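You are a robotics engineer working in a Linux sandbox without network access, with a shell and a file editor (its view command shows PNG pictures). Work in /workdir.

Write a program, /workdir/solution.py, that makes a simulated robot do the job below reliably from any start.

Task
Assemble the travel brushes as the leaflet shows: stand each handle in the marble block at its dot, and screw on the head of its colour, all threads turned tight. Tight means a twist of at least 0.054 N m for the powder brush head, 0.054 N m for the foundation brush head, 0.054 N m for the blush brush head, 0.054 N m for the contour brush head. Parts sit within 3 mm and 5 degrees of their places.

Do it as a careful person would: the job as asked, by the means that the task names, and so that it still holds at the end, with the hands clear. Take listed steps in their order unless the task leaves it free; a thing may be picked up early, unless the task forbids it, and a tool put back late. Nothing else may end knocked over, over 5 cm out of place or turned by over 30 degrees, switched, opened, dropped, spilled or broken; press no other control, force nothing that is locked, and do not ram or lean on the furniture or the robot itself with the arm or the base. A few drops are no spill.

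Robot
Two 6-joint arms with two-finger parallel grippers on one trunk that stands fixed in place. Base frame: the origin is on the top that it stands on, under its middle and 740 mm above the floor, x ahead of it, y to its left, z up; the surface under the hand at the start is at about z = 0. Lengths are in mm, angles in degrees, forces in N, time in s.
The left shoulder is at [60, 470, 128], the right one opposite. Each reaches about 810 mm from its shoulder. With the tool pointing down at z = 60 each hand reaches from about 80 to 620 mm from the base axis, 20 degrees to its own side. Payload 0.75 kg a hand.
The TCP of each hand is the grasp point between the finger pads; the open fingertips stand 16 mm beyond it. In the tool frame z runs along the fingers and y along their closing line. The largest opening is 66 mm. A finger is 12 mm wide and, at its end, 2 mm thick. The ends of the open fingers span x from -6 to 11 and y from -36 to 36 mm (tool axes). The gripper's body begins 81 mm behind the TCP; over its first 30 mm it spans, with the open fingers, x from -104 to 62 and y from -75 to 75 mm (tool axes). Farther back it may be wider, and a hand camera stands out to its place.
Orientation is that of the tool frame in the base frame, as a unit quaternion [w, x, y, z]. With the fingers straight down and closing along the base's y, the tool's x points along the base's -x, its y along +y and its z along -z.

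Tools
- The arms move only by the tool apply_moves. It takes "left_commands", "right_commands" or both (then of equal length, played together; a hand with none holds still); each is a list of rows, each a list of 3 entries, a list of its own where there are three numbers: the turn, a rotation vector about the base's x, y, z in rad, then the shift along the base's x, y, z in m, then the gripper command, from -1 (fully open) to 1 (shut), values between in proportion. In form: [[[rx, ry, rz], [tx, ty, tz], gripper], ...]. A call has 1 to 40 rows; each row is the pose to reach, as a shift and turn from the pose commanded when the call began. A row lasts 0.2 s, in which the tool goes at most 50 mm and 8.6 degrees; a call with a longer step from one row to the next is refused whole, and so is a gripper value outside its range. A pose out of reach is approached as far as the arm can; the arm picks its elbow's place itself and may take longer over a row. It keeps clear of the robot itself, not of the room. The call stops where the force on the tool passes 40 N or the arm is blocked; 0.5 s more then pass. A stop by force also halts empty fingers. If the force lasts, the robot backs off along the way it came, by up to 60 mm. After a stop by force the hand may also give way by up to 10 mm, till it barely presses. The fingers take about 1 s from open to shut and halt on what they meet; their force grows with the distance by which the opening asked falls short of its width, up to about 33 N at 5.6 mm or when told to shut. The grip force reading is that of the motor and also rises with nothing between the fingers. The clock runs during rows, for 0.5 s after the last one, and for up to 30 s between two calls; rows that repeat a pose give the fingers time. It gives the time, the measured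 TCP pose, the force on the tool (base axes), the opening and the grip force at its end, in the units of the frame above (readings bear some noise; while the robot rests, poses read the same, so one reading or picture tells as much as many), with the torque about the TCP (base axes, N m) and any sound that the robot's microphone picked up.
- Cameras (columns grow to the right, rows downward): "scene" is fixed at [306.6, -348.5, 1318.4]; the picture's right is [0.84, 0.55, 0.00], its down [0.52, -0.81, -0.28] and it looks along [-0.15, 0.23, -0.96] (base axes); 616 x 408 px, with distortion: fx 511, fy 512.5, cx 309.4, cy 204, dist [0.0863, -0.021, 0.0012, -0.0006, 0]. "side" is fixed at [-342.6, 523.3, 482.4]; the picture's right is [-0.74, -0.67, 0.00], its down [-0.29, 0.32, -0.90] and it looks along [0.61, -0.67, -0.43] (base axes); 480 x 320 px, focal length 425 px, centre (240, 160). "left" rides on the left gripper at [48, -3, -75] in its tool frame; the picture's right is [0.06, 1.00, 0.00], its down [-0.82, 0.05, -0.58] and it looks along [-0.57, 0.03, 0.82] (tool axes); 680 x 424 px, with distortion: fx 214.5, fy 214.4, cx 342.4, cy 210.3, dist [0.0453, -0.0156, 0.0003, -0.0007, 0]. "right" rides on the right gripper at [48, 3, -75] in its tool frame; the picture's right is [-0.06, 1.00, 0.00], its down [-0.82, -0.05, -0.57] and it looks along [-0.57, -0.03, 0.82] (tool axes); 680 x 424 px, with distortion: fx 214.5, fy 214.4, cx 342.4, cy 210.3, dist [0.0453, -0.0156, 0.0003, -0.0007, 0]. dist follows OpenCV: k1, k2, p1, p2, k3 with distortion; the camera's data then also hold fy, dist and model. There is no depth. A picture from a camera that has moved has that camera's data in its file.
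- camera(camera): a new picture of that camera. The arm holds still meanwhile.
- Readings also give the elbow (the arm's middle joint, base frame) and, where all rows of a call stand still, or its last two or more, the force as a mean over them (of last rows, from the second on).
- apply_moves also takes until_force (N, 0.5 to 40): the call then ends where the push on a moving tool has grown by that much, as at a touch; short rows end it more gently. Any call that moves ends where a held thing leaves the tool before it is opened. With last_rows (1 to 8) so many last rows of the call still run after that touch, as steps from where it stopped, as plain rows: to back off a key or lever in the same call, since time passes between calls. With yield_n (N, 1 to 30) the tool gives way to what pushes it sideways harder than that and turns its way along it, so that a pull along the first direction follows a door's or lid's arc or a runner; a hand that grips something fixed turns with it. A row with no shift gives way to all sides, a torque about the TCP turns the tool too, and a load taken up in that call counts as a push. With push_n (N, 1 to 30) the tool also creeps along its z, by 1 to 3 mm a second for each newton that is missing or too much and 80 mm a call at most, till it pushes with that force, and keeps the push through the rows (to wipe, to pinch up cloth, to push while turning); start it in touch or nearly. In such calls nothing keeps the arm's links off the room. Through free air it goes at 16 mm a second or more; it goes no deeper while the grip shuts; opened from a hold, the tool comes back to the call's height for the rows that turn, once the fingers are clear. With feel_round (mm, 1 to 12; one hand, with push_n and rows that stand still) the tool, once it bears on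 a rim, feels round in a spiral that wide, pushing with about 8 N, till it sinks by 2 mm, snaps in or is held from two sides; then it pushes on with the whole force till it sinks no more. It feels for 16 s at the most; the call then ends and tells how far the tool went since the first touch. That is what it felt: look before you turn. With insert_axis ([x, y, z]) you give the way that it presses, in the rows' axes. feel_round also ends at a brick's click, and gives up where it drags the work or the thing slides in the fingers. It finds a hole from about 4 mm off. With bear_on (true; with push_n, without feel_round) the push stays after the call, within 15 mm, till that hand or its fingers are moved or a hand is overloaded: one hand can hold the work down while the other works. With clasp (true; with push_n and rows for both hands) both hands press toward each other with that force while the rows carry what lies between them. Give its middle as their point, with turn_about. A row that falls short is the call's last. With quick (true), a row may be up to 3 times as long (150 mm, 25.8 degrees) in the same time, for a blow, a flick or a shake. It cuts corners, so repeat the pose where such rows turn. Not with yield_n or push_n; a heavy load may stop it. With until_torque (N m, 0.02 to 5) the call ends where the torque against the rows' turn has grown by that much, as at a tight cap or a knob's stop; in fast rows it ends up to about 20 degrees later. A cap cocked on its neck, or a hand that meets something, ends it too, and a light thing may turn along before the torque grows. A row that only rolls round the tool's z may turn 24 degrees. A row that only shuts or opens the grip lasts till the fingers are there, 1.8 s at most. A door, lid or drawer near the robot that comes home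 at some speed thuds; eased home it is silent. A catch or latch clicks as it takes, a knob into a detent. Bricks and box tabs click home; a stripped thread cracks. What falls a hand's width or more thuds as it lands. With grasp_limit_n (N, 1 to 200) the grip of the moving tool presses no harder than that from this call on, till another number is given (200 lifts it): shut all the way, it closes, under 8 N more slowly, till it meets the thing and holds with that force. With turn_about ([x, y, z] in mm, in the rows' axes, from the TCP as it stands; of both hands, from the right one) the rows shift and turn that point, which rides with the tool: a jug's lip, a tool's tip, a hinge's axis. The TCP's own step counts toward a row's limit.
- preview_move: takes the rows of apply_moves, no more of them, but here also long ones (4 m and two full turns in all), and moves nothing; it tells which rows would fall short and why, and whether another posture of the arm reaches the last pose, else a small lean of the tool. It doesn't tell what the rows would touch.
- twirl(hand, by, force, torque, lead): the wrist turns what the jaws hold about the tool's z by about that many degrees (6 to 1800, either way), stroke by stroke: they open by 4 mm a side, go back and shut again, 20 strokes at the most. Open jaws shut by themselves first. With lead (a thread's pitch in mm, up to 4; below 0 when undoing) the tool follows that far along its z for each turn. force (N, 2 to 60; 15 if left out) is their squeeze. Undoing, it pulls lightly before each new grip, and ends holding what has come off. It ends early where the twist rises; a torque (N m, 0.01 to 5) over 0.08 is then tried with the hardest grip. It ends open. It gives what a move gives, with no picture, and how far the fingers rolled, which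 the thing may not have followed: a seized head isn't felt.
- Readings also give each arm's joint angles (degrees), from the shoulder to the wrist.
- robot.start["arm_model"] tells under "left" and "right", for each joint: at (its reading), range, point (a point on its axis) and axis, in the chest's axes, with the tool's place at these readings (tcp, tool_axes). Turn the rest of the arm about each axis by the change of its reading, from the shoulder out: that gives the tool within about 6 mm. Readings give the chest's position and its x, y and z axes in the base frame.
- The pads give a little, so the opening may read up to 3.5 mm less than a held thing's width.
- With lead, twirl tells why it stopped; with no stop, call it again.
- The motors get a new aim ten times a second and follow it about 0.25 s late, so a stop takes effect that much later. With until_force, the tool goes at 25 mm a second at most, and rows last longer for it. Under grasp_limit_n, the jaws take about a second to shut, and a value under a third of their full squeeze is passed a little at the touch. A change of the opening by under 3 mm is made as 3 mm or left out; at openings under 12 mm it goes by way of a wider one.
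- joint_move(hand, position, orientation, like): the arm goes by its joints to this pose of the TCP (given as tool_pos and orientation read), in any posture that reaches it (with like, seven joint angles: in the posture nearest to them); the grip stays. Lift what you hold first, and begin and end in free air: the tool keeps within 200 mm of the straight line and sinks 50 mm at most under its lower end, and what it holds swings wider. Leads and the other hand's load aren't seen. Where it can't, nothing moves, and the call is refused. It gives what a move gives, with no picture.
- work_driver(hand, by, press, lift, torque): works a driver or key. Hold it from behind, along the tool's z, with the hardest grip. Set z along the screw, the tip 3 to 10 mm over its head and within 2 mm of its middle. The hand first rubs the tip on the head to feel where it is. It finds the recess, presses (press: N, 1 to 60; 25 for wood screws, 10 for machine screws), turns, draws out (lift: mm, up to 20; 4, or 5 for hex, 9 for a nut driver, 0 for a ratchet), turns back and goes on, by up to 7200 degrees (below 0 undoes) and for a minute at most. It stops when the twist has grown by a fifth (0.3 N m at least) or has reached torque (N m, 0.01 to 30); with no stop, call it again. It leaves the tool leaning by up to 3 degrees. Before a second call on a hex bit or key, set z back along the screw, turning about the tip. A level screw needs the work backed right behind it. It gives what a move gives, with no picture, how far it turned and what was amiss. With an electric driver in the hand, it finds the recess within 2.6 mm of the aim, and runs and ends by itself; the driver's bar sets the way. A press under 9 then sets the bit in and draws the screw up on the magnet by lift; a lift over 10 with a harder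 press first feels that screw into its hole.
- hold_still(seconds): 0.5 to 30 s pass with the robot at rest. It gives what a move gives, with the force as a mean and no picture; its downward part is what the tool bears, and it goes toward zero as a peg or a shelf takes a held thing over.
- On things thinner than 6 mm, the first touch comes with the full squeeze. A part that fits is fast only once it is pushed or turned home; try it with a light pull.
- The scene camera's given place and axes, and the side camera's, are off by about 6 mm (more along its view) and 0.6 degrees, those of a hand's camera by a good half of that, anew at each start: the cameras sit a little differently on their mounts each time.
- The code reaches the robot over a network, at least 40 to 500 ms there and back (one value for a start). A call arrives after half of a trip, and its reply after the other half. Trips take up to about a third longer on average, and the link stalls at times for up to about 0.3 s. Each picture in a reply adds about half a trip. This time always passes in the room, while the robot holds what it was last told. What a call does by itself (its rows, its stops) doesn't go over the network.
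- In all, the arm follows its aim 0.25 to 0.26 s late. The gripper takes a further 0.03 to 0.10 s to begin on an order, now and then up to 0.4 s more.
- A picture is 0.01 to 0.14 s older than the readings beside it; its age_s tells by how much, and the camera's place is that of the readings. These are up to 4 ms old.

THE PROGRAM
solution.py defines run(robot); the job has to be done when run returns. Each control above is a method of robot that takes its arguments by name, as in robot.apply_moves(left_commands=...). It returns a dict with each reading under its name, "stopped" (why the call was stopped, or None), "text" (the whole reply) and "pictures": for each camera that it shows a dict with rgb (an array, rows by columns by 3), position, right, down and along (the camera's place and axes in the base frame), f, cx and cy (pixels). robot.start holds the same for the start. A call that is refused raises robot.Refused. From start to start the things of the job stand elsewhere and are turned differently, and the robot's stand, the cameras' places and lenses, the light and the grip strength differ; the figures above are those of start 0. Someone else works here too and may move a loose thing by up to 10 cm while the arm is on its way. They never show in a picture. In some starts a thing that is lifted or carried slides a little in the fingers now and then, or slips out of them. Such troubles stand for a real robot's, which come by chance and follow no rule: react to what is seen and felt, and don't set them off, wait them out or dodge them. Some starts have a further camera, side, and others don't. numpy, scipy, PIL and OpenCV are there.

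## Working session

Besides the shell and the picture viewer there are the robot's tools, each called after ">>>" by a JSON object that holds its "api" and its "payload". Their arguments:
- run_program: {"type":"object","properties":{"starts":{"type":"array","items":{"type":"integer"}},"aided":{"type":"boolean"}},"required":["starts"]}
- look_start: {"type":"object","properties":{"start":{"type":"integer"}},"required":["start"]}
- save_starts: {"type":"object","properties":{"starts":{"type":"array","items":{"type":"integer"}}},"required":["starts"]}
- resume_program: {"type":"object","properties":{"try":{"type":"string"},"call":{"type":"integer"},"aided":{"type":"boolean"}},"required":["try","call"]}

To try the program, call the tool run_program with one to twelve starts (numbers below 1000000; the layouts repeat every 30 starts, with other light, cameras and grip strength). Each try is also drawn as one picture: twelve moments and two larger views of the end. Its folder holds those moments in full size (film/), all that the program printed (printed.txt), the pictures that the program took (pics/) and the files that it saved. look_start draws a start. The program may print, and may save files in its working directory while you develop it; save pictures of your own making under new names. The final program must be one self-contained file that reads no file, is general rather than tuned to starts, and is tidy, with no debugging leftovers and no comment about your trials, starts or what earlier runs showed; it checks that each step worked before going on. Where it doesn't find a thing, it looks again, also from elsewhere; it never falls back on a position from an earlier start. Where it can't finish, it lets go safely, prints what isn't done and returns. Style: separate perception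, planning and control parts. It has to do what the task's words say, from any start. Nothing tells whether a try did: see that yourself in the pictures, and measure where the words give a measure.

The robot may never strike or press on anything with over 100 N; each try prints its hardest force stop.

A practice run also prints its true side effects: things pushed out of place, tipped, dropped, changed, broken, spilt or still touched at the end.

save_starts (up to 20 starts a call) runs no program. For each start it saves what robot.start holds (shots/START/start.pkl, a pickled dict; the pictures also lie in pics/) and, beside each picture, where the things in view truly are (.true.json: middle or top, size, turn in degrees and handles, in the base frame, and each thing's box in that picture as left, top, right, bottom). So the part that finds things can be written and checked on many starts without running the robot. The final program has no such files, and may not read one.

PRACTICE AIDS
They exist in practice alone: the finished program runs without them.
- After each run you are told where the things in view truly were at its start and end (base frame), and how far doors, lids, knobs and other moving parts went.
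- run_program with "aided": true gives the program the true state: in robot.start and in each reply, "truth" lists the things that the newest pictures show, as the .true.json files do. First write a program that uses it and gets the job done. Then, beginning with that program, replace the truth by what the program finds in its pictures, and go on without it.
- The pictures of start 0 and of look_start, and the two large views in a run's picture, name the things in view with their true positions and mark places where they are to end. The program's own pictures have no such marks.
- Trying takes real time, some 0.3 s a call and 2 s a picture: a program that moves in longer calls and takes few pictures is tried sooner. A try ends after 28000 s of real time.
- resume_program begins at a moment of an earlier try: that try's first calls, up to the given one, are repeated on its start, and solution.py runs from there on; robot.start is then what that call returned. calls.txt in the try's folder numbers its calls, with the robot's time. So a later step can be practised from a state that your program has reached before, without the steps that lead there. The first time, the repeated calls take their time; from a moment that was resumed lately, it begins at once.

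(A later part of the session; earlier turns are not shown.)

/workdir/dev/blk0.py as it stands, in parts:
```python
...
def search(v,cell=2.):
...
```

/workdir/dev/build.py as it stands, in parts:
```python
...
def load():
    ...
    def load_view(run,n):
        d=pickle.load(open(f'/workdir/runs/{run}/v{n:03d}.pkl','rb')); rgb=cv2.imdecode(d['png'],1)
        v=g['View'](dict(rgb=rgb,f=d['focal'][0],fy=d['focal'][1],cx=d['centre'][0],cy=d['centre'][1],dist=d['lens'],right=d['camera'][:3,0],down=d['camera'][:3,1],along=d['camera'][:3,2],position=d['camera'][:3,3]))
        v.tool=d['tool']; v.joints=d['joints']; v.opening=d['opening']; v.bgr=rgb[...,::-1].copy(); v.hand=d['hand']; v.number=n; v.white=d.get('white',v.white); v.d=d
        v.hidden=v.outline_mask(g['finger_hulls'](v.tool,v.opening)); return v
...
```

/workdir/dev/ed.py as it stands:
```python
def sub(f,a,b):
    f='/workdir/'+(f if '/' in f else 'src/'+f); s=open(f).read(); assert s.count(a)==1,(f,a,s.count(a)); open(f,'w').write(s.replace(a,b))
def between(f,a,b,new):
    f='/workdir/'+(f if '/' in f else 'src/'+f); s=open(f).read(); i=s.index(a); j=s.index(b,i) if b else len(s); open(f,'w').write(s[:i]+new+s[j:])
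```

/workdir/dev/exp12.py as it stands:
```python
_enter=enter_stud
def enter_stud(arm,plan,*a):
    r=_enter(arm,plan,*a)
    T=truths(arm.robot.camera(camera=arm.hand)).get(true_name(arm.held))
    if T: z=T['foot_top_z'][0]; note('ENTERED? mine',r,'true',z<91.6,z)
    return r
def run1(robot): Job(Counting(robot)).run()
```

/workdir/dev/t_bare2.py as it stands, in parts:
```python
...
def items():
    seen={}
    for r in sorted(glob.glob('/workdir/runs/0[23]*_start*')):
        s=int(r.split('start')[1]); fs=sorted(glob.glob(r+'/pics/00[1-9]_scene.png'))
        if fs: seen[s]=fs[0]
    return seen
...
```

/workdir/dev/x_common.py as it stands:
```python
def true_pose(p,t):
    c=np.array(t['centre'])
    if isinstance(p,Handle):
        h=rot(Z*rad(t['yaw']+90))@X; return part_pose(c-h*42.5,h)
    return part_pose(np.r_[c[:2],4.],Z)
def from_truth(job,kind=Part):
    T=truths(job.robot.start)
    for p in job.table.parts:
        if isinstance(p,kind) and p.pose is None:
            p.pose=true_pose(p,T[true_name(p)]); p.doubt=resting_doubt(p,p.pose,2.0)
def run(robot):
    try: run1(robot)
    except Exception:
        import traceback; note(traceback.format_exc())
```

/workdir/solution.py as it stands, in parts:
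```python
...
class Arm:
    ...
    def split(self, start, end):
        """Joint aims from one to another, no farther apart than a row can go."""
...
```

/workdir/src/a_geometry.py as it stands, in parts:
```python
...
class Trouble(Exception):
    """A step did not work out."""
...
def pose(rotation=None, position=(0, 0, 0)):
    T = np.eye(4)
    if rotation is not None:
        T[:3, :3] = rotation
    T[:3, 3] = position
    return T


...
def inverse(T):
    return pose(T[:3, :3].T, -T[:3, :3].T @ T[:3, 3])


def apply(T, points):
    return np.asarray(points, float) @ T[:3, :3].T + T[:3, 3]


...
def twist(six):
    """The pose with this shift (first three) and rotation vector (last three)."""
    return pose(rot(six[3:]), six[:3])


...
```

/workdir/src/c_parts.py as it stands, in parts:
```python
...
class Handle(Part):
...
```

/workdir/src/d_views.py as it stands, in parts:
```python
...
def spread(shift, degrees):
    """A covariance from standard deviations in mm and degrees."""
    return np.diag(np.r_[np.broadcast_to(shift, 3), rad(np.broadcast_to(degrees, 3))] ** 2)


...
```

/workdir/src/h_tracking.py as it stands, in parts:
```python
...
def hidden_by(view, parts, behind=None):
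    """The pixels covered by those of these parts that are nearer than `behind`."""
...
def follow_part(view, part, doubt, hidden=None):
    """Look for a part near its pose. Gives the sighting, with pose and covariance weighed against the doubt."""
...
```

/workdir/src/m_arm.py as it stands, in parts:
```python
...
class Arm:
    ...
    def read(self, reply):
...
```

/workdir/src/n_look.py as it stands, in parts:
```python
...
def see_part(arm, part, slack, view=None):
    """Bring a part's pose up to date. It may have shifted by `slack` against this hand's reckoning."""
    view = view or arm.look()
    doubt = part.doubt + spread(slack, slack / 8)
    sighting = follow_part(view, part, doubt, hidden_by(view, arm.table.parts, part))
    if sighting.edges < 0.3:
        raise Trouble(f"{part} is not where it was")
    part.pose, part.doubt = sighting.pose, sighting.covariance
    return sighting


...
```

View /workdir/view/m.png

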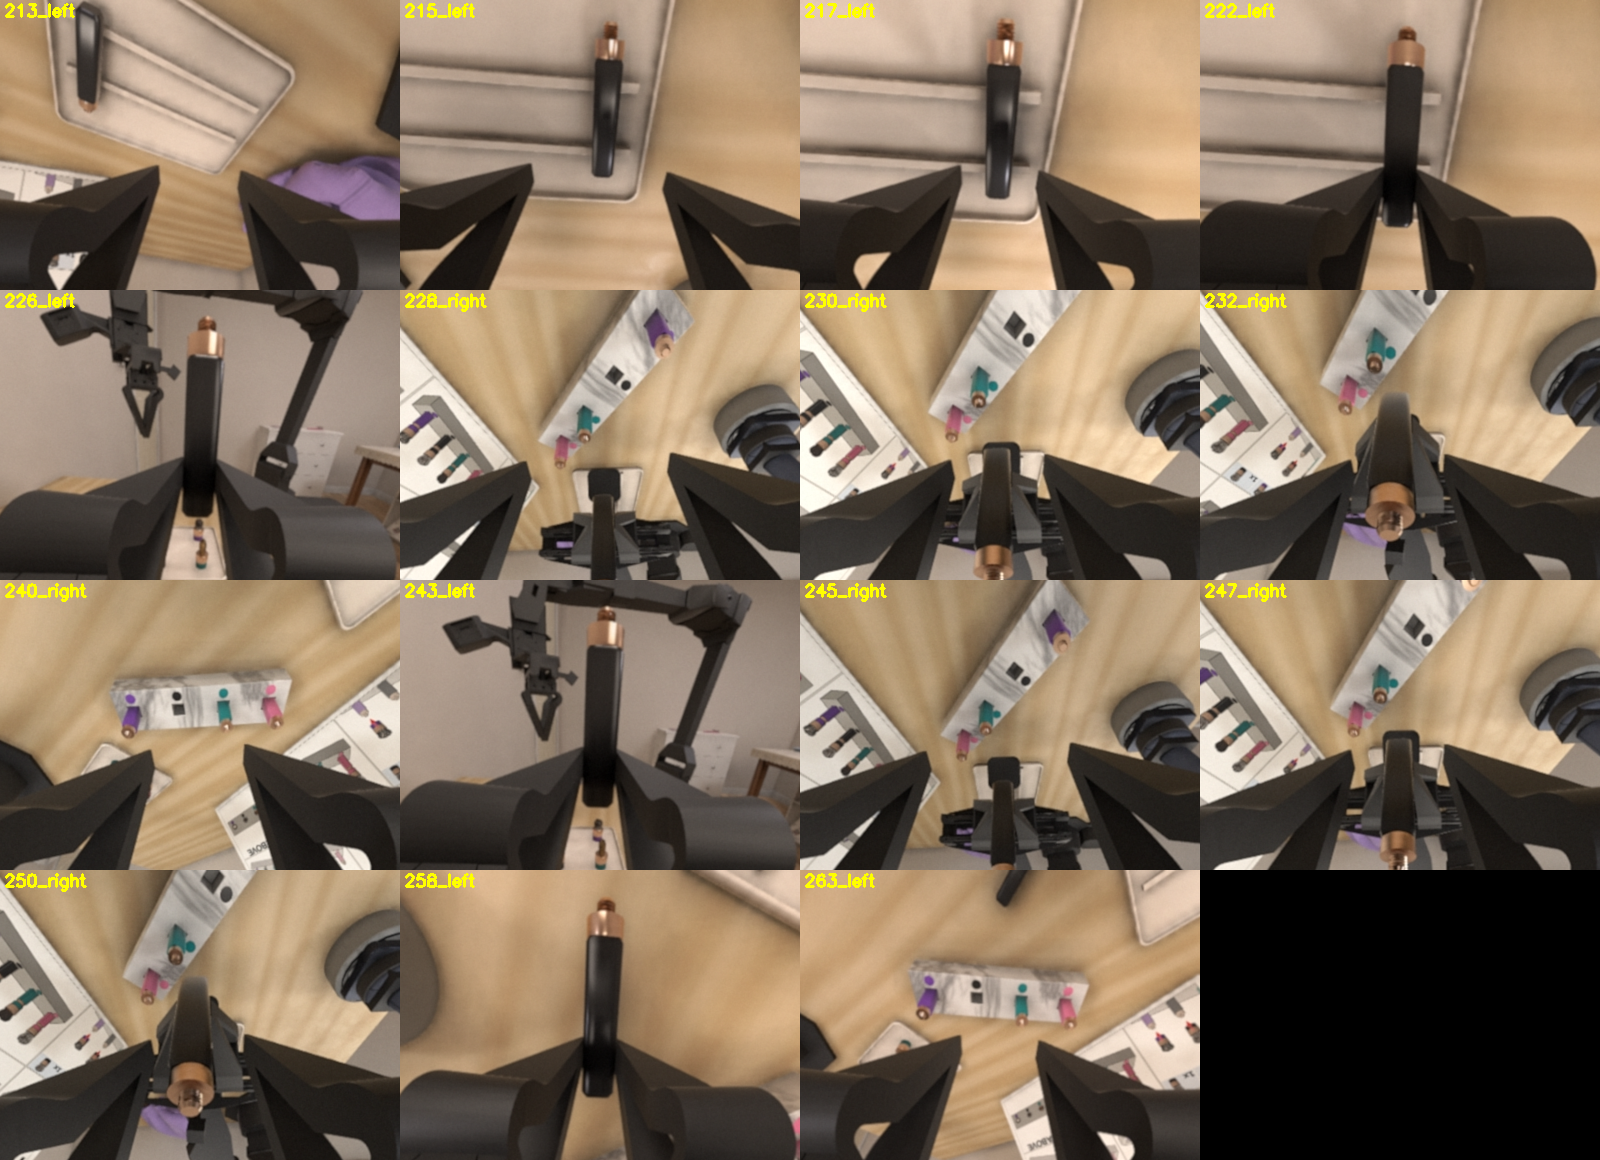

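```bash
cd /workdir
for r in runs/036_* runs/031_*; do python3 - $r <<'E'
import sys,re
L=open(sys.argv[1]+'/log.txt').read().splitlines()
i=[k for k,l in enumerate(L) if 'grip left the black handle' in l]
j=[k for k,l in enumerate(L) if 'grip right the black handle' in l]
if i and j:
    F=[l for l in L[i[0]:j[0]] if 'follow the black' in l][-3:]
    print(sys.argv[1][5:].ljust(12),' | '.join(re.search(r'handle (\S+) raw \[\s*(\S+)\s+(\S+)\s+(\S+)',l).expand(r'\1 \2 \3 \4').ljust(28) for l in F), re.search(r'handle (\S+)',L[j[0]]).group(1))
E
done
```

```text
036_start77  0.76/0.70 -2.95 0.03 0.77    | 0.61/0.74 -0.05 -0.16 -0.18  | 0.60/0.67 1.28 0.01 -0.11    14.8
036_start79  0.59/0.59 -0.84 0.17 -0.14   | 0.36/0.70 0.92 -0.04 0.05    | 0.49/0.63 0.14 -0.18 -0.22   14.8
036_start80  0.71/0.72 -2.39 2.8 -1.96    | 0.68/0.71 -0.28 -0.72 -0.51  | 0.21/0.52 1.54 -0.09 -0.87   14.8
036_start81  0.43/0.61 -2.91 -1.01 1.44   | 0.48/0.61 0.48 0.14 0.4      | 0.52/0.50 -0.54 -0.21 0.73   14.8
036_start82  0.75/0.55 -5.66 5.06 2.04    | 0.73/0.50 0.06 0.39 -0.6     | 0.69/0.59 1.24 0.04 -0.82    15.0
036_start83  0.72/0.57 -4.82 -0.53 0.14   | 0.61/0.61 -0.56 0.31 -0.05   | 0.59/0.56 1.87 -0.22 -1.33   14.8
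036_start84  0.64/0.58 -0.37 -2.19 0.68   | 0.58/0.65 0.87 0.48 -0.12    | 0.61/0.59 0.66 -0.29 0.02    14.8
036_start85  0.62/0.72 -3.13 2.96 -1.34   | 0.52/0.68 0.25 -0.16 -0.23   | 0.53/0.68 0.28 -0.09 -0.69   14.9
036_start86  0.00/0.69 0.07 1.73 -2.62    | 0.55/0.55 -2.24 -0.17 -0.08  | 0.61/0.56 1.43 -0.54 -0.83   15.0
036_start88  0.57/0.77 -4.18 7.34 0.74    | 0.68/0.65 -0.5 -0.39 0.22    | 0.56/0.59 -0.11 -0. 0.21     15.0
036_start93  0.49/0.81 -7.02 8.3 2.16     | 0.53/0.63 -1.46 -0.22 1.01   | 0.52/0.56 -0.91 -0.14 1.01   15.0
036_start96  0.57/0.52 2.39 -1.89 -0.33   | 0.24/0.56 -1.68 0.61 0.5     | 0.53/0.60 0.06 0.38 0.26     14.8
031_start43  0.62/0.64 -6.91 4.4 2.07     | 0.21/0.65 2.2 -0.61 0.25     | 0.44/0.64 -0.65 -0.27 1.13   15.0
031_start51  0.68/0.64 -3.02 -1.17 2.99   | 0.43/0.60 0.51 0.57 -0.08    | 0.56/0.58 0.31 -0.08 0.27    15.1
031_start56  0.00/0.64 4.75 1.26 -3.36    | 0.64/0.50 -2.38 -0.92 0.36   | 0.54/0.56 -0.98 -0.36 1.55   14.7
031_start58  0.53/0.65 -3.92 6.83 0.16    | 0.61/0.59 0.02 -0.52 0.3     | 0.51/0.58 0.13 -0.18 0.38    14.8
031_start60  0.51/0.64 -3.65 1.31 -0.72   | 0.67/0.61 0.13 -0.46 -0.44   | 0.53/0.61 1.01 0.21 -1.36    14.7
031_start61  0.66/0.76 -1.99 4.6 -1.35    | 0.56/0.68 -0.14 -0.54 -0.49  | 0.55/0.57 1.26 0.1 -1.08     15.0
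031_start62  0.52/0.65 -2.91 2.92 -1.86   | 0.56/0.61 0.45 -0.4 -0.48    | 0.50/0.56 0.92 -0.17 -1.22   14.9
031_start63  0.61/0.62 -4.93 5.38 -1.42   | 0.67/0.61 -0.17 -0.62 0.72   | 0.62/0.61 -0.56 -0.21 1.43   14.8
031_start64  0.81/0.58 -2.92 2.75 -0.58   | 0.70/0.64 0.23 0.06 -1.06    | 0.63/0.53 2.06 0.16 -1.38    15.0
031_start65  0.71/0.67 -0.9 1.87 0.11     | 0.56/0.71 0.06 -0.28 -0.2    | 0.54/0.64 0.93 -0.12 0.04    14.8
031_start66  0.52/0.74 -0.31 -2.46 -0.56  | 0.55/0.62 0.19 0.99 0.48     | 0.65/0.52 -0.09 0.56 0.37    14.9
031_start67  0.70/0.57 -5.47 1.65 1.41    | 0.59/0.64 -0.18 -0.23 0.56   | 0.59/0.58 -0.3 -0.27 0.9     14.9
```

```bash
cd /workdir && cat dev/x_common.py dev/exp12.py > dev/x.py; python3 dev/build.py dev/x.py; cd dev && timeout 500 python3 t_fake.py 26 2>&1 | tail -4
```

```text
26 sim 631 cpu 10 True r90 r90 r90 r90 r90 r90 r90 r90
```

>>> {"api": "run_program", "payload": {"starts": [113,116,110,118,143,146], "aided": true}}

```text
start 113: the program ran to its end; ended at 996 s after 567 calls; force stops 0; side effects: none; picture: runs/044_start113/film.png
truly, at the start (base frame, mm): marble block middle [237.0, -69.0, 18.0], turned -130.0 degrees; pink brush handle middle [226.0, 187.0, 19.0], turned -91.0 degrees; teal brush handle middle [228.0, 277.0, 19.0], turned -91.0 degrees; black brush handle middle [225.0, 142.0, 19.0], turned -91.0 degrees; purple brush handle middle [227.0, 232.0, 19.0], turned -91.0 degrees; powder brush head middle [296.0, -352.0, 33.0], turned -85.0 degrees; foundation brush head middle [219.0, -278.0, 30.0], turned -85.0 degrees; blush brush head middle [289.0, -272.0, 29.0], turned -85.0 degrees; contour brush head middle [226.0, -358.0, 26.0], turned -85.0 degrees; leaflet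 middle [523.0, -18.0, 133.0], turned -78.0 degrees; handle tray middle [228.0, 210.0, 6.0], turned -91.0 degrees; brush head tray middle [258.0, -315.0, 6.0], turned -85.0 degrees
truly, at the end (base frame, mm): marble block middle [237.0, -68.0, 18.0], turned -130.0 degrees; pink brush handle middle [297.0, 3.0, 51.0], turned 47.0 degrees; teal brush handle middle [257.0, -45.0, 51.0], turned 47.0 degrees; black brush handle middle [217.0, -92.0, 51.0], turned 49.0 degrees; purple brush handle middle [177.0, -139.0, 51.0], turned 47.0 degrees; powder brush head middle [297.0, 3.0, 115.0], turned -156.0 degrees; foundation brush head middle [257.0, -45.0, 112.0], turned 170.0 degrees; blush brush head middle [217.0, -92.0, 111.0], turned -158.0 degrees; contour brush head middle [177.0, -139.0, 108.0], turned -159.0 degrees; lilac pyjama shorts middle [289.0, 474.0, 34.0], its own corners (two of the hem, then the upper outer ends) [[279.0, 428.0, 1.0], [408.0, 437.0, 1.0], [407.0, 542.0, 5.0], [259.0, 567.0, 2.0]], the middle of its top edge [365.0, 494.0, 1.0], 18% lying open; brush head tray middle [256.0, -317.0, 6.0], turned -86.0 degrees; handle tray middle [228.0, 210.0, 6.0], turned -91.0 degrees; leaflet middle [523.0, -18.0, 133.0], turned -78.0 degrees
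All four brushes are assembled.

start 116: the program ran to its end; ended at 985 s after 568 calls; force stops 0; side effects: none; picture: runs/044_start116/film.png
truly, at the start (base frame, mm): marble block middle [205.0, -41.0, 18.0], turned -32.0 degrees; pink brush handle middle [246.0, 190.0, 19.0], turned -91.0 degrees; teal brush handle middle [248.0, 280.0, 19.0], turned -91.0 degrees; black brush handle middle [245.0, 145.0, 19.0], turned -91.0 degrees; purple brush handle middle [247.0, 235.0, 19.0], turned -91.0 degrees; powder brush head middle [301.0, -305.0, 33.0], turned -92.0 degrees; foundation brush head middle [233.0, -224.0, 30.0], turned -92.0 degrees; blush brush head middle [303.0, -225.0, 29.0], turned -92.0 degrees; contour brush head middle [231.0, -303.0, 26.0], turned -92.0 degrees; leaflet middle [495.0, -176.0, 133.0], turned -92.0 degrees; handle tray middle [248.0, 212.0, 6.0], turned -91.0 degrees; brush head tray middle [267.0, -264.0, 6.0], turned -92.0 degrees; lilac pyjama shorts middle [289.0, 474.0, 34.0], its own corners (two of the hem, then the upper outer ends) [[279.0, 428.0, 1.0], [408.0, 437.0, 1.0], [407.0, 541.0, 5.0], [259.0, 567.0, 2.0]], the middle of its top edge [365.0, 494.0, 1.0], 18% lying open
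truly, at the end (base frame, mm): marble block middle [205.0, -41.0, 18.0], turned -32.0 degrees; pink brush handle middle [126.0, 8.0, 51.0], turned 147.0 degrees; teal brush handle middle [179.0, -24.0, 51.0], turned 146.0 degrees; black brush handle middle [231.0, -57.0, 51.0], turned 147.0 degrees; purple brush handle middle [284.0, -90.0, 51.0], turned 146.0 degrees; powder brush head middle [126.0, 8.0, 115.0], turned -64.0 degrees; foundation brush head middle [179.0, -24.0, 112.0], turned -96.0 degrees; blush brush head middle [231.0, -57.0, 111.0], turned -96.0 degrees; contour brush head middle [284.0, -90.0, 108.0], turned -98.0 degrees; lilac pyjama shorts middle [289.0, 474.0, 34.0], its own corners (two of the hem, then the upper outer ends) [[279.0, 428.0, 1.0], [408.0, 437.0, 1.0], [407.0, 541.0, 5.0], [259.0, 567.0, 2.0]], the middle of its top edge [365.0, 494.0, 1.0], 18% lying open; brush head tray middle [265.0, -268.0, 6.0], turned -91.0 degrees; leaflet middle [495.0, -176.0, 133.0], turned -92.0 degrees; handle tray middle [248.0, 212.0, 6.0], turned -91.0 degrees
All four brushes are assembled.

start 110: the program ran to its end; ended at 1280 s after 607 calls; force stops 0; side effects: none; picture: runs/044_start110/film.png
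truly, at the start (base frame, mm): marble block middle [209.0, -31.0, 18.0], turned 16.0 degrees; pink brush handle middle [197.0, 183.0, 19.0], turned -121.0 degrees; teal brush handle middle [243.0, 260.0, 19.0], turned -121.0 degrees; black brush handle middle [173.0, 144.0, 19.0], turned -121.0 degrees; purple brush handle middle [220.0, 221.0, 19.0], turned -121.0 degrees; powder brush head middle [291.0, -310.0, 33.0], turned -83.0 degrees; foundation brush head middle [211.0, -240.0, 30.0], turned -83.0 degrees; blush brush head middle [280.0, -231.0, 29.0], turned -83.0 degrees; contour brush head middle [221.0, -319.0, 26.0], turned -83.0 degrees; leaflet middle [476.0, -81.0, 133.0], turned -98.0 degrees; handle tray middle [210.0, 201.0, 6.0], turned -121.0 degrees; brush head tray middle [251.0, -275.0, 6.0], turned -83.0 degrees; lilac pyjama shorts middle [289.0, 474.0, 34.0], its own corners (two of the hem, then the upper outer ends) [[279.0, 428.0, 1.0], [408.0, 437.0, 1.0], [407.0, 541.0, 5.0], [259.0, 567.0, 2.0]], the middle of its top edge [365.0, 494.0, 1.0], 18% lying open
truly, at the end (base frame, mm): marble block middle [209.0, -31.0, 18.0], turned 16.0 degrees; pink brush handle middle [120.0, -56.0, 51.0], turned -167.0 degrees; teal brush handle middle [179.0, -39.0, 51.0], turned -166.0 degrees; black brush handle middle [239.0, -22.0, 51.0], turned -167.0 degrees; purple brush handle middle [299.0, -5.0, 51.0], turned -167.0 degrees; powder brush head middle [120.0, -56.0, 115.0], turned -10.0 degrees; foundation brush head middle [179.0, -39.0, 112.0], turned -43.0 degrees; blush brush head middle [239.0, -22.0, 111.0], turned -42.0 degrees; contour brush head middle [299.0, -5.0, 108.0], turned -9.0 degrees; lilac pyjama shorts middle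 [289.0, 474.0, 34.0], its own corners (two of the hem, then the upper outer ends) [[279.0, 428.0, 1.0], [408.0, 437.0, 1.0], [407.0, 541.0, 5.0], [259.0, 567.0, 2.0]], the middle of its top edge [365.0, 494.0, 1.0], 18% lying open; brush head tray middle [251.0, -277.0, 6.0], turned -82.0 degrees; handle tray middle [210.0, 201.0, 6.0], turned -121.0 degrees; leaflet middle [476.0, -81.0, 133.0], turned -98.0 degrees
All four brushes are assembled.

start 118: the program ran to its end; ended at 1302 s after 709 calls; force stops 0; side effects: none; picture: runs/044_start118/film.png
truly, at the start (base frame, mm): marble block middle [205.0, 106.0, 18.0], turned 4.0 degrees; pink brush handle middle [235.0, 294.0, 19.0], turned -88.0 degrees; teal brush handle middle [232.0, 384.0, 19.0], turned -88.0 degrees; black brush handle middle [237.0, 249.0, 19.0], turned -88.0 degrees; purple brush handle middle [233.0, 339.0, 19.0], turned -88.0 degrees; powder brush head middle [295.0, -245.0, 33.0], turned -85.0 degrees; foundation brush head middle [218.0, -171.0, 30.0], turned -85.0 degrees; blush brush head middle [288.0, -165.0, 29.0], turned -85.0 degrees; contour brush head middle [225.0, -251.0, 26.0], turned -85.0 degrees; brush head tray middle [257.0, -208.0, 6.0], turned -85.0 degrees; leaflet middle [549.0, 83.0, 133.0], turned -92.0 degrees; handle tray middle [236.0, 317.0, 6.0], turned -88.0 degrees; lilac pyjama shorts middle [289.0, 574.0, 34.0], its own corners (two of the hem, then the upper outer ends) [[279.0, 528.0, 1.0], [408.0, 537.0, 1.0], [407.0, 641.0, 5.0], [259.0, 667.0, 2.0]], the middle of its top edge [365.0, 594.0, 1.0], 18% lying open
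truly, at the end (base frame, mm): marble block middle [204.0, 106.0, 18.0], turned 4.0 degrees; pink brush handle middle [112.0, 100.0, 51.0], turned -179.0 degrees; teal brush handle middle [173.0, 104.0, 51.0], turned -179.0 degrees; black brush handle middle [235.0, 108.0, 51.0], turned 2.0 degrees; purple brush handle middle [297.0, 112.0, 51.0], turned 1.0 degrees; powder brush head middle [112.0, 100.0, 115.0], turned -56.0 degrees; foundation brush head middle [173.0, 104.0, 112.0], turned 110.0 degrees; blush brush head middle [235.0, 108.0, 111.0], turned -26.0 degrees; contour brush head middle [297.0, 112.0, 108.0], turned -26.0 degrees; handle tray middle [236.0, 317.0, 6.0], turned -88.0 degrees; brush head tray middle [256.0, -209.0, 6.0], turned -85.0 degrees; lilac pyjama shorts middle [289.0, 574.0, 34.0], its own corners (two of the hem, then the upper outer ends) [[279.0, 528.0, 1.0], [408.0, 537.0, 1.0], [407.0, 641.0, 5.0], [259.0, 667.0, 2.0]], the middle of its top edge [365.0, 594.0, 1.0], 18% lying open; leaflet middle [549.0, 83.0, 133.0], turned -92.0 degrees
All four brushes are assembled.

start 143: the program ran to its end; ended at 993 s after 609 calls; force stops 0; side effects: none; picture: runs/044_start143/film.png
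truly, at the start (base frame, mm): marble block middle [237.0, -69.0, 18.0], turned -130.0 degrees; pink brush handle middle [226.0, 187.0, 19.0], turned -91.0 degrees; teal brush handle middle [228.0, 277.0, 19.0], turned -91.0 degrees; black brush handle middle [225.0, 142.0, 19.0], turned -91.0 degrees; purple brush handle middle [227.0, 232.0, 19.0], turned -91.0 degrees; powder brush head middle [296.0, -352.0, 33.0], turned -85.0 degrees; foundation brush head middle [219.0, -278.0, 30.0], turned -85.0 degrees; blush brush head middle [289.0, -272.0, 29.0], turned -85.0 degrees; contour brush head middle [226.0, -358.0, 26.0], turned -85.0 degrees; leaflet middle [523.0, -18.0, 133.0], turned -78.0 degrees; handle tray middle [228.0, 210.0, 6.0], turned -91.0 degrees; brush head tray middle [258.0, -315.0, 6.0], turned -85.0 degrees; lilac pyjama shorts middle [289.0, 474.0, 34.0], its own corners (two of the hem, then the upper outer ends) [[279.0, 428.0, 1.0], [408.0, 437.0, 1.0], [407.0, 542.0, 5.0], [259.0, 567.0, 2.0]], the middle of its top edge [365.0, 494.0, 1.0], 18% lying open
truly, at the end (base frame, mm): marble block middle [237.0, -69.0, 18.0], turned -130.0 degrees; pink brush handle middle [297.0, 2.0, 51.0], turned 47.0 degrees; teal brush handle middle [257.0, -45.0, 51.0], turned 48.0 degrees; black brush handle middle [217.0, -92.0, 51.0], turned 48.0 degrees; purple brush handle middle [177.0, -140.0, 51.0], turned 47.0 degrees; powder brush head middle [297.0, 2.0, 115.0], turned -159.0 degrees; foundation brush head middle [257.0, -45.0, 112.0], turned 171.0 degrees; blush brush head middle [217.0, -92.0, 111.0], turned -156.0 degrees; contour brush head middle [177.0, -140.0, 108.0], turned -159.0 degrees; lilac pyjama shorts middle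 [289.0, 474.0, 34.0], its own corners (two of the hem, then the upper outer ends) [[279.0, 428.0, 1.0], [408.0, 437.0, 1.0], [407.0, 542.0, 5.0], [259.0, 567.0, 2.0]], the middle of its top edge [365.0, 494.0, 1.0], 18% lying open; brush head tray middle [256.0, -316.0, 6.0], turned -85.0 degrees; handle tray middle [228.0, 210.0, 6.0], turned -91.0 degrees; leaflet middle [523.0, -18.0, 133.0], turned -78.0 degrees
All four brushes are assembled.

start 146: the program ran to its end; ended at 1043 s after 639 calls; force stops 0; side effects: none; picture: runs/044_start146/film.png
truly, at the start (base frame, mm): marble block middle [205.0, -41.0, 18.0], turned -32.0 degrees; pink brush handle middle [246.0, 190.0, 19.0], turned -91.0 degrees; teal brush handle middle [248.0, 280.0, 19.0], turned -91.0 degrees; black brush handle middle [245.0, 145.0, 19.0], turned -91.0 degrees; purple brush handle middle [247.0, 235.0, 19.0], turned -91.0 degrees; powder brush head middle [301.0, -305.0, 33.0], turned -91.0 degrees; foundation brush head middle [233.0, -223.0, 30.0], turned -91.0 degrees; blush brush head middle [303.0, -225.0, 29.0], turned -91.0 degrees; contour brush head middle [231.0, -303.0, 26.0], turned -91.0 degrees; leaflet middle [495.0, -176.0, 133.0], turned -92.0 degrees; brush head tray middle [267.0, -264.0, 6.0], turned -91.0 degrees; handle tray middle [248.0, 212.0, 6.0], turned -91.0 degrees; lilac pyjama shorts middle [289.0, 474.0, 34.0], its own corners (two of the hem, then the upper outer ends) [[279.0, 428.0, 1.0], [408.0, 437.0, 1.0], [407.0, 542.0, 5.0], [259.0, 567.0, 2.0]], the middle of its top edge [365.0, 494.0, 1.0], 18% lying open
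truly, at the end (base frame, mm): marble block middle [205.0, -40.0, 18.0], turned -32.0 degrees; pink brush handle middle [126.0, 9.0, 51.0], turned 146.0 degrees; teal brush handle middle [179.0, -24.0, 51.0], turned 147.0 degrees; black brush handle middle [231.0, -57.0, 51.0], turned 146.0 degrees; purple brush handle middle [284.0, -90.0, 51.0], turned 146.0 degrees; powder brush head middle [126.0, 9.0, 115.0], turned -64.0 degrees; foundation brush head middle [179.0, -24.0, 112.0], turned -94.0 degrees; blush brush head middle [231.0, -57.0, 111.0], turned -96.0 degrees; contour brush head middle [284.0, -90.0, 108.0], turned -96.0 degrees; lilac pyjama shorts middle [289.0, 474.0, 34.0], its own corners (two of the hem, then the upper outer ends) [[279.0, 428.0, 1.0], [408.0, 437.0, 1.0], [407.0, 542.0, 5.0], [259.0, 567.0, 2.0]], the middle of its top edge [365.0, 494.0, 1.0], 18% lying open; brush head tray middle [263.0, -268.0, 6.0], turned -92.0 degrees; leaflet middle [495.0, -176.0, 133.0], turned -92.0 degrees; handle tray middle [248.0, 212.0, 6.0], turned -91.0 degrees
All four brushes are assembled.
```

```bash
cd /workdir && python3 dev/build.py final && cp solution.py old/final_045.py; for r in runs/044_*; do python3 - $r <<'E'
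import sys,re
L=open(sys.argv[1]+'/log.txt').read().splitlines()
i=[k for k,l in enumerate(L) if 'grip left the black handle' in l]
j=[k for k,l in enumerate(L) if 'grip right the black handle' in l]
if i and j:
    F=[l for l in L[i[0]:j[0]] if 'follow the black' in l][-3:]
    V=[l.split()[2] for l in L[i[0]:j[0]] if ' view ' in l][-3:]
    print(sys.argv[1][5:].ljust(12),V,' | '.join(re.search(r'handle (\S+) raw \[\s*(\S+)\s+(\S+)\s+(\S+)',l).expand(r'\1 \2 \3 \4').ljust(28) for l in F), re.search(r'handle (\S+)',L[j[0]]).group(1))
print('   leads',[l.split()[-1] for l in L if 'recognise' in l and 'handle' in l], 'troubles',sum('TROUBLE' in l for l in L), 'found at',[l.split()[0] for l in L if ' found ' in l and 'handle' in l])
E
done; python3 dev/stats.py 044 | cut -c1-220
```

```text
044_start110 ['54', '55', '56'] 0.71/0.64 -1.65 -0. -3.41    | 0.72/0.55 1.2 0.4 -1.18      | 0.62/0.46 1.7 -0.12 -1.57    14.8
   leads ['0.2', '0.16', '0.19', '0.17'] troubles 0 found at ['80', '80', '80', '80']
044_start113 ['54', '55', '56'] 0.70/0.58 -3.74 -0.85 2.2    | 0.62/0.49 0.29 0.2 0.38      | 0.57/0.52 -0.01 -0.21 0.25   14.9
   leads ['0.2', '0.18', '0.19', '0.21'] troubles 0 found at ['69', '69', '69', '69']
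044_start116 ['54', '55', '56'] 0.75/0.63 -3.34 2.56 -1.23   | 0.64/0.57 0.16 -0.22 -0.49   | 0.57/0.57 1.32 -0.26 -1.06   14.8
   leads ['0.19', '0.18', '0.19', '0.18'] troubles 0 found at ['65', '65', '65', '65']
044_start118 ['69', '70', '71'] 0.64/0.61 -4.46 5.69 0.66    | 0.61/0.53 0.87 0.18 0.14     | 0.47/0.58 -0.72 0.13 0.71    14.9
   leads ['0.2', '0.2', '0.2', '0.19', '0.2', '0.19', '0.2', '0.2'] troubles 0 found at ['72', '72', '72', '72']
044_start143 ['54', '55', '56'] 0.72/0.53 -3.95 0.38 2.4     | 0.57/0.67 -0.24 -1.04 0.86   | 0.56/0.56 -0.48 -0.37 0.84   15.0
   leads ['0.2', '0.2', '0.2', '0.2'] troubles 0 found at ['66', '66', '66', '66']
044_start146 ['56', '57', '58'] 0.65/0.61 -2.86 1.57 -1.48   | 0.61/0.62 0.53 -0.21 -0.56   | 0.56/0.49 0.72 -0. -0.86     14.8
   leads ['0.21', '0.2', '0.19', '0.2'] troubles 0 found at ['64', '64', '64', '64']
resist [0.03 0.06 0.06 0.07 0.09 0.09 0.09 0.09 0.09 0.09 0.1  0.1  0.1  0.11 0.11 0.11 0.11 0.11 0.11 0.12 0.13 0.13 0.13 0.13 0.14 0.14 0.14 0.14 0.14 0.14 0.14 0.16 0.16 0.16 0.18]
seen [-4.85 -4.35 -2.07 -0.84 -0.59]
tries [ 0 24]
```

```bash
cd /workdir && cat > dev/t_ho.py <<'E'
import sys,glob,pickle,numpy as np,re
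sys.path.insert(0,'/workdir/dev')
import build,cv2
from multiprocessing import Pool
cv2.setNumThreads(1)
g=build.load(); g['note']=lambda *a,**k:None; globals().update({k:v for k,v in g.items() if not k.startswith('__')})
def getpart(v):
    for kind,c,P,doubt,inp in v.d['parts']:
        if kind=='Handle' and c=='black': return P,doubt
class A: 
    class table: parts=[]
def one(run):
    L=open(f'/workdir/runs/{run}/log.txt').read().splitlines()
    i=[k for k,l in enumerate(L) if 'grip left the black handle' in l][0]; j=[k for k,l in enumerate(L) if 'grip right the black handle' in l][0]
    V=[load_view(run,int(l.split()[2])) for l in L[i:j] if ' view ' in l][-3:]
    rng=np.random.default_rng(1); out=[]; ref=None
    for t in range(9):
        h=Handle('black'); h.pose,h.doubt=getpart(V[0])
        if t: h.pose=h.pose@twist(rng.normal(size=6)*[3,3,3,.012,.012,.012])
        es=[]
        try:
            for v,sl in zip(V,(7.,.4,.3)): es.append(see_part(A,h,sl,v).edges)
        except Trouble: out.append('T%d'%len(es)); continue
        grip=apply(h.pose,Z*61)
        if ref is None: ref=grip
        out.append('%.1f/%d'%(np.linalg.norm(grip-ref),100*es[-1]))
    return run,out
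if __name__=='__main__':
    runs=[r.split('/')[-1] for p in sys.argv[1:] for r in sorted(glob.glob(f'/workdir/runs/{p}_*'))]
    for run,out in Pool(2).map(one,runs): print(run.ljust(13),' '.join(o.ljust(7) for o in out))
E
time OMP_NUM_THREADS=1 python3 dev/t_ho.py 044 036
```

```text
044_start110  0.0/45  0.2/48  0.1/46  0.1/47  0.2/48  0.1/46  0.2/55  0.2/45  0.0/46 
044_start113  0.0/52  0.1/51  0.8/62  0.1/52  0.0/57  0.3/52  0.5/60  0.8/62  0.1/50 
044_start116  0.0/57  0.1/57  0.0/55  0.0/56  0.1/57  0.1/53  0.2/57  0.1/57  0.0/56 
044_start118  0.0/57  1.0/58  0.6/62  0.1/59  0.8/58  0.7/59  0.2/56  0.1/59  0.1/58 
044_start143  0.0/56  0.4/60  0.2/58  0.5/67  0.4/58  2.4/60  0.2/57  0.2/60  0.4/61 
044_start146  0.0/48  0.2/51  0.1/50  0.0/49  0.1/50  0.2/50  3.8/44  0.1/53  0.1/52 
036_start77   0.0/67  0.0/68  0.1/68  0.0/67  0.1/66  0.1/66  0.2/67  0.1/71  0.0/70 
036_start79   0.0/62  0.1/63  0.0/62  0.1/60  0.1/61  0.2/62  5.4/60  0.2/60  0.0/62 
036_start80   0.0/52  0.1/52  0.1/50  0.0/54  0.3/54  0.1/54  0.1/49  1.5/59  0.1/54 
036_start81   0.0/50  0.1/58  0.3/64  0.1/48  0.1/58  0.1/51  0.2/66  0.2/65  0.1/58 
036_start82   0.0/58  0.1/52  0.3/57  0.1/55  0.1/55  0.2/54  0.1/54  0.3/57  0.2/57 
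036_start83   0.0/56  0.2/57  1.1/61  0.1/55  0.2/58  0.2/57  0.7/57  0.8/58  0.2/55 
036_start84   0.0/58  0.3/61  0.2/59  0.0/58  0.2/61  0.2/59  0.1/60  0.2/58  0.3/57 
036_start85   0.0/68  0.1/66  2.9/57  0.0/67  0.0/66  0.2/56  0.1/68  3.3/64  0.0/66 
036_start86   0.0/56  9.4/38  0.1/55  0.1/55  T2      0.0/55  3.5/43  0.1/57  3.1/30 
036_start88   0.0/59  0.1/62  0.3/62  0.2/63  0.1/59  0.0/59  0.1/64  0.1/60  0.1/59 
036_start93   0.0/55  0.0/54  0.2/55  0.0/53  0.1/49  0.0/52  2.1/63  0.1/57  0.0/57 
036_start96   0.0/60  0.2/62  0.2/67  0.5/74  0.1/60  6.7/36  1.8/56  1.0/71  0.5/68 
real	0m38.460s
user	1m14.615s
sys	0m0.359s
```

```bash
cd /workdir && cat >> dev/t_ho.py <<'E'
E
sed -e 's/            for v,sl in zip(V,(7.,.4,.3)): es.append(see_part(A,h,sl,v).edges)/            for v,sl in zip(V,(7.,.4,.3)): es.append(see2(h,sl,v).edges)/' dev/t_ho.py | python3 -c "
import sys
s=sys.stdin.read()
s=s.replace('def one(run):','''def see2(part,slack,view):
    near,far=None,None
    near=follow_part(view,part,part.doubt+spread(slack,slack/8))
    if near.edges<0.5 and slack<3:
        far=follow_part(view,part,part.doubt+spread(3.,3/8))
        if far.edges>near.edges+0.12: near=far
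    if near.edges<.3: raise Trouble()
    part.pose,part.doubt=near.pose,near.covariance
    return near
def one(run):''')
open('dev/t_ho2.py','w').write(s)"; time OMP_NUM_THREADS=1 python3 dev/t_ho2.py 044 036
```

```text
044_start110  0.0/45  0.2/48  0.1/46  0.1/47  0.2/48  0.1/46  0.2/55  0.2/45  0.0/46 
044_start113  0.0/52  0.1/51  0.8/62  0.1/52  0.0/57  0.3/52  0.5/60  0.8/62  0.1/50 
044_start116  0.0/57  0.1/57  0.0/55  0.0/56  0.1/57  0.1/53  0.2/57  0.1/57  0.0/56 
044_start118  0.0/57  1.0/58  0.6/62  0.1/59  0.8/58  0.7/59  0.2/56  0.1/59  0.1/58 
044_start143  0.0/56  0.4/60  0.2/58  0.5/67  0.4/58  2.4/60  0.2/57  0.2/60  0.4/61 
044_start146  0.0/48  0.2/51  0.1/50  0.0/49  0.1/50  0.2/50  3.7/62  0.1/53  0.1/52 
036_start77   0.0/67  0.0/68  0.1/68  0.0/67  0.1/66  0.1/66  0.2/67  0.1/71  0.0/70 
036_start79   0.0/62  0.1/63  0.0/62  0.1/60  0.1/61  0.2/62  5.4/60  0.2/60  0.0/62 
036_start80   0.0/52  0.1/52  0.1/50  0.0/54  0.3/54  0.1/54  0.1/49  1.5/59  0.1/54 
036_start81   0.0/50  0.1/58  0.3/64  0.7/64  0.1/58  0.1/51  0.2/66  0.2/65  0.1/58 
036_start82   0.0/58  0.1/52  0.3/57  0.1/55  0.1/55  0.2/54  0.1/54  0.3/57  0.2/57 
036_start83   0.0/56  0.2/57  1.1/61  0.1/55  0.2/58  0.2/57  0.7/57  0.8/58  0.2/55 
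036_start84   0.0/58  0.3/61  0.2/59  0.0/58  0.2/61  0.2/59  0.1/60  0.2/58  0.3/57 
036_start85   0.0/68  0.1/66  2.9/57  0.0/67  0.0/66  0.2/56  0.1/68  3.3/64  0.0/66 
036_start86   0.0/56  4.9/57  0.1/55  0.1/55  1.2/58  0.0/55  1.6/57  0.1/57  4.3/53 
036_start88   0.0/59  0.1/62  0.3/62  0.2/63  0.1/59  0.0/59  0.1/64  0.1/60  0.1/59 
036_start93   0.0/55  0.0/54  0.2/55  0.0/53  0.1/49  0.0/52  2.1/63  0.1/57  0.0/57 
036_start96   0.0/60  0.2/62  0.2/67  0.5/74  0.1/60  1.8/61  1.8/56  1.0/71  0.5/68 
real	0m43.783s
user	1m22.280s
sys	0m0.303s
```

```bash
cd /workdir && python3 - <<'E'
import sys; sys.path.insert(0,'dev')
from ed import sub
sub('n_look.py','''    doubt = part.doubt + spread(slack, slack / 8)
    sighting = follow_part(view, part, doubt, hidden_by(view, arm.table.parts, part))
    if sighting.edges < 0.3:''','''    hidden = hidden_by(view, arm.table.parts, part)
    sighting = follow_part(view, part, part.doubt + spread(slack, slack / 8), hidden)
    if sighting.edges < 0.5 and slack < 3.0 and not part.in_place:
        wider = follow_part(view, part, part.doubt + spread(3.0, 0.4), hidden)
        sighting = wider if wider.edges > sighting.edges + 0.12 else sighting
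    if sighting.edges < 0.3:''')
E
cat > dev/t_wide.py <<'E'
import sys,glob,pickle,numpy as np,re
sys.path.insert(0,'/workdir/dev')
import build,cv2
g=build.load(); g['note']=lambda *a,**k:None; globals().update({k:v for k,v in g.items() if not k.startswith('__')})
np.set_printoptions(precision=1,suppress=True)
tot=0
for run in [r.split('/')[-1] for p in sys.argv[1:] for r in sorted(glob.glob(f'/workdir/runs/{p}_*'))]:
    L=open(f'/workdir/runs/{run}/log.txt').read().splitlines()
    for a,b in zip(L,L[1:]):
        m=re.search(r'follow the (\w+) (\w+) [\d.]+/([\d.]+)',b)
        if ' view ' not in a or not m: continue
        tot+=1
        if float(m[3])>=.5: continue
        v=load_view(run,int(a.split()[2]))
        if v.d['held']!='None': continue
        parts=[]
        for kind,c,P,doubt,inp in v.d['parts']:
            p=g[kind](c); p.pose,p.doubt,p.in_place=P,doubt,inp; parts.append(p)
        p=[p for p in parts if str(p)==f'the {m[1]} {m[2]}'][0]; hid=hidden_by(v,parts,p)
        n=follow_part(v,p,p.doubt+spread(.4,.05),hid); w=follow_part(v,p,p.doubt+spread(3.,.4),hid)
        print(run,v.number,p,m[3],round(n.edges,2),round(w.edges,2),(inverse(n.pose)@w.pose)[:3,3],'WIDE' if w.edges>n.edges+.12 else '')
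print(tot)
E
python3 dev/t_wide.py 044 036 031
```

```text
044_start110 56 the black handle 0.46 0.47 0.54 [ 0.7  0.2 -0.6] 
044_start113 55 the black handle 0.49 0.49 0.59 [-0.8  0.6  0.6] 
044_start146 58 the black handle 0.49 0.48 0.54 [ 0.4 -0.8 -0.3] 
031_start62 42 the purple handle 0.49 0.38 0.65 [-0.7  1.7 -1.9] WIDE
031_start63 56 the purple handle 0.42 0.59 0.64 [-1.5  0.3  1.8] 
2328
```

```bash
cd /workdir
cd dev && timeout 400 python3 t_fake.py 3 2>&1 | tail -2; cd .. && python3 dev/build.py final && cp solution.py old/final_045.py && awk 'length>120' solution.py | wc -l && grep -c DEV solution.py; python3 - <<'E'
import ast,re,collections
s=open('/workdir/solution.py').read(); t=ast.parse(s)
names=[n.name for n in ast.walk(t) if isinstance(n,(ast.FunctionDef,ast.ClassDef))]+[x.id for n in ast.walk(t) if isinstance(n,ast.Assign) for tg in n.targets for x in ast.walk(tg) if isinstance(x,ast.Name)]
c=collections.Counter(re.findall(r'\w+',s)); print('used once:',sorted({n for n in names if c[n]<2}))
E
```

```text
   put down the black head [135. -10.   0.] 73.41599609664249
3 sim 874 cpu 24 True l90 l90 l90 l90 l90 l90 l90 l90
0
0
used once: ['__str__']
```

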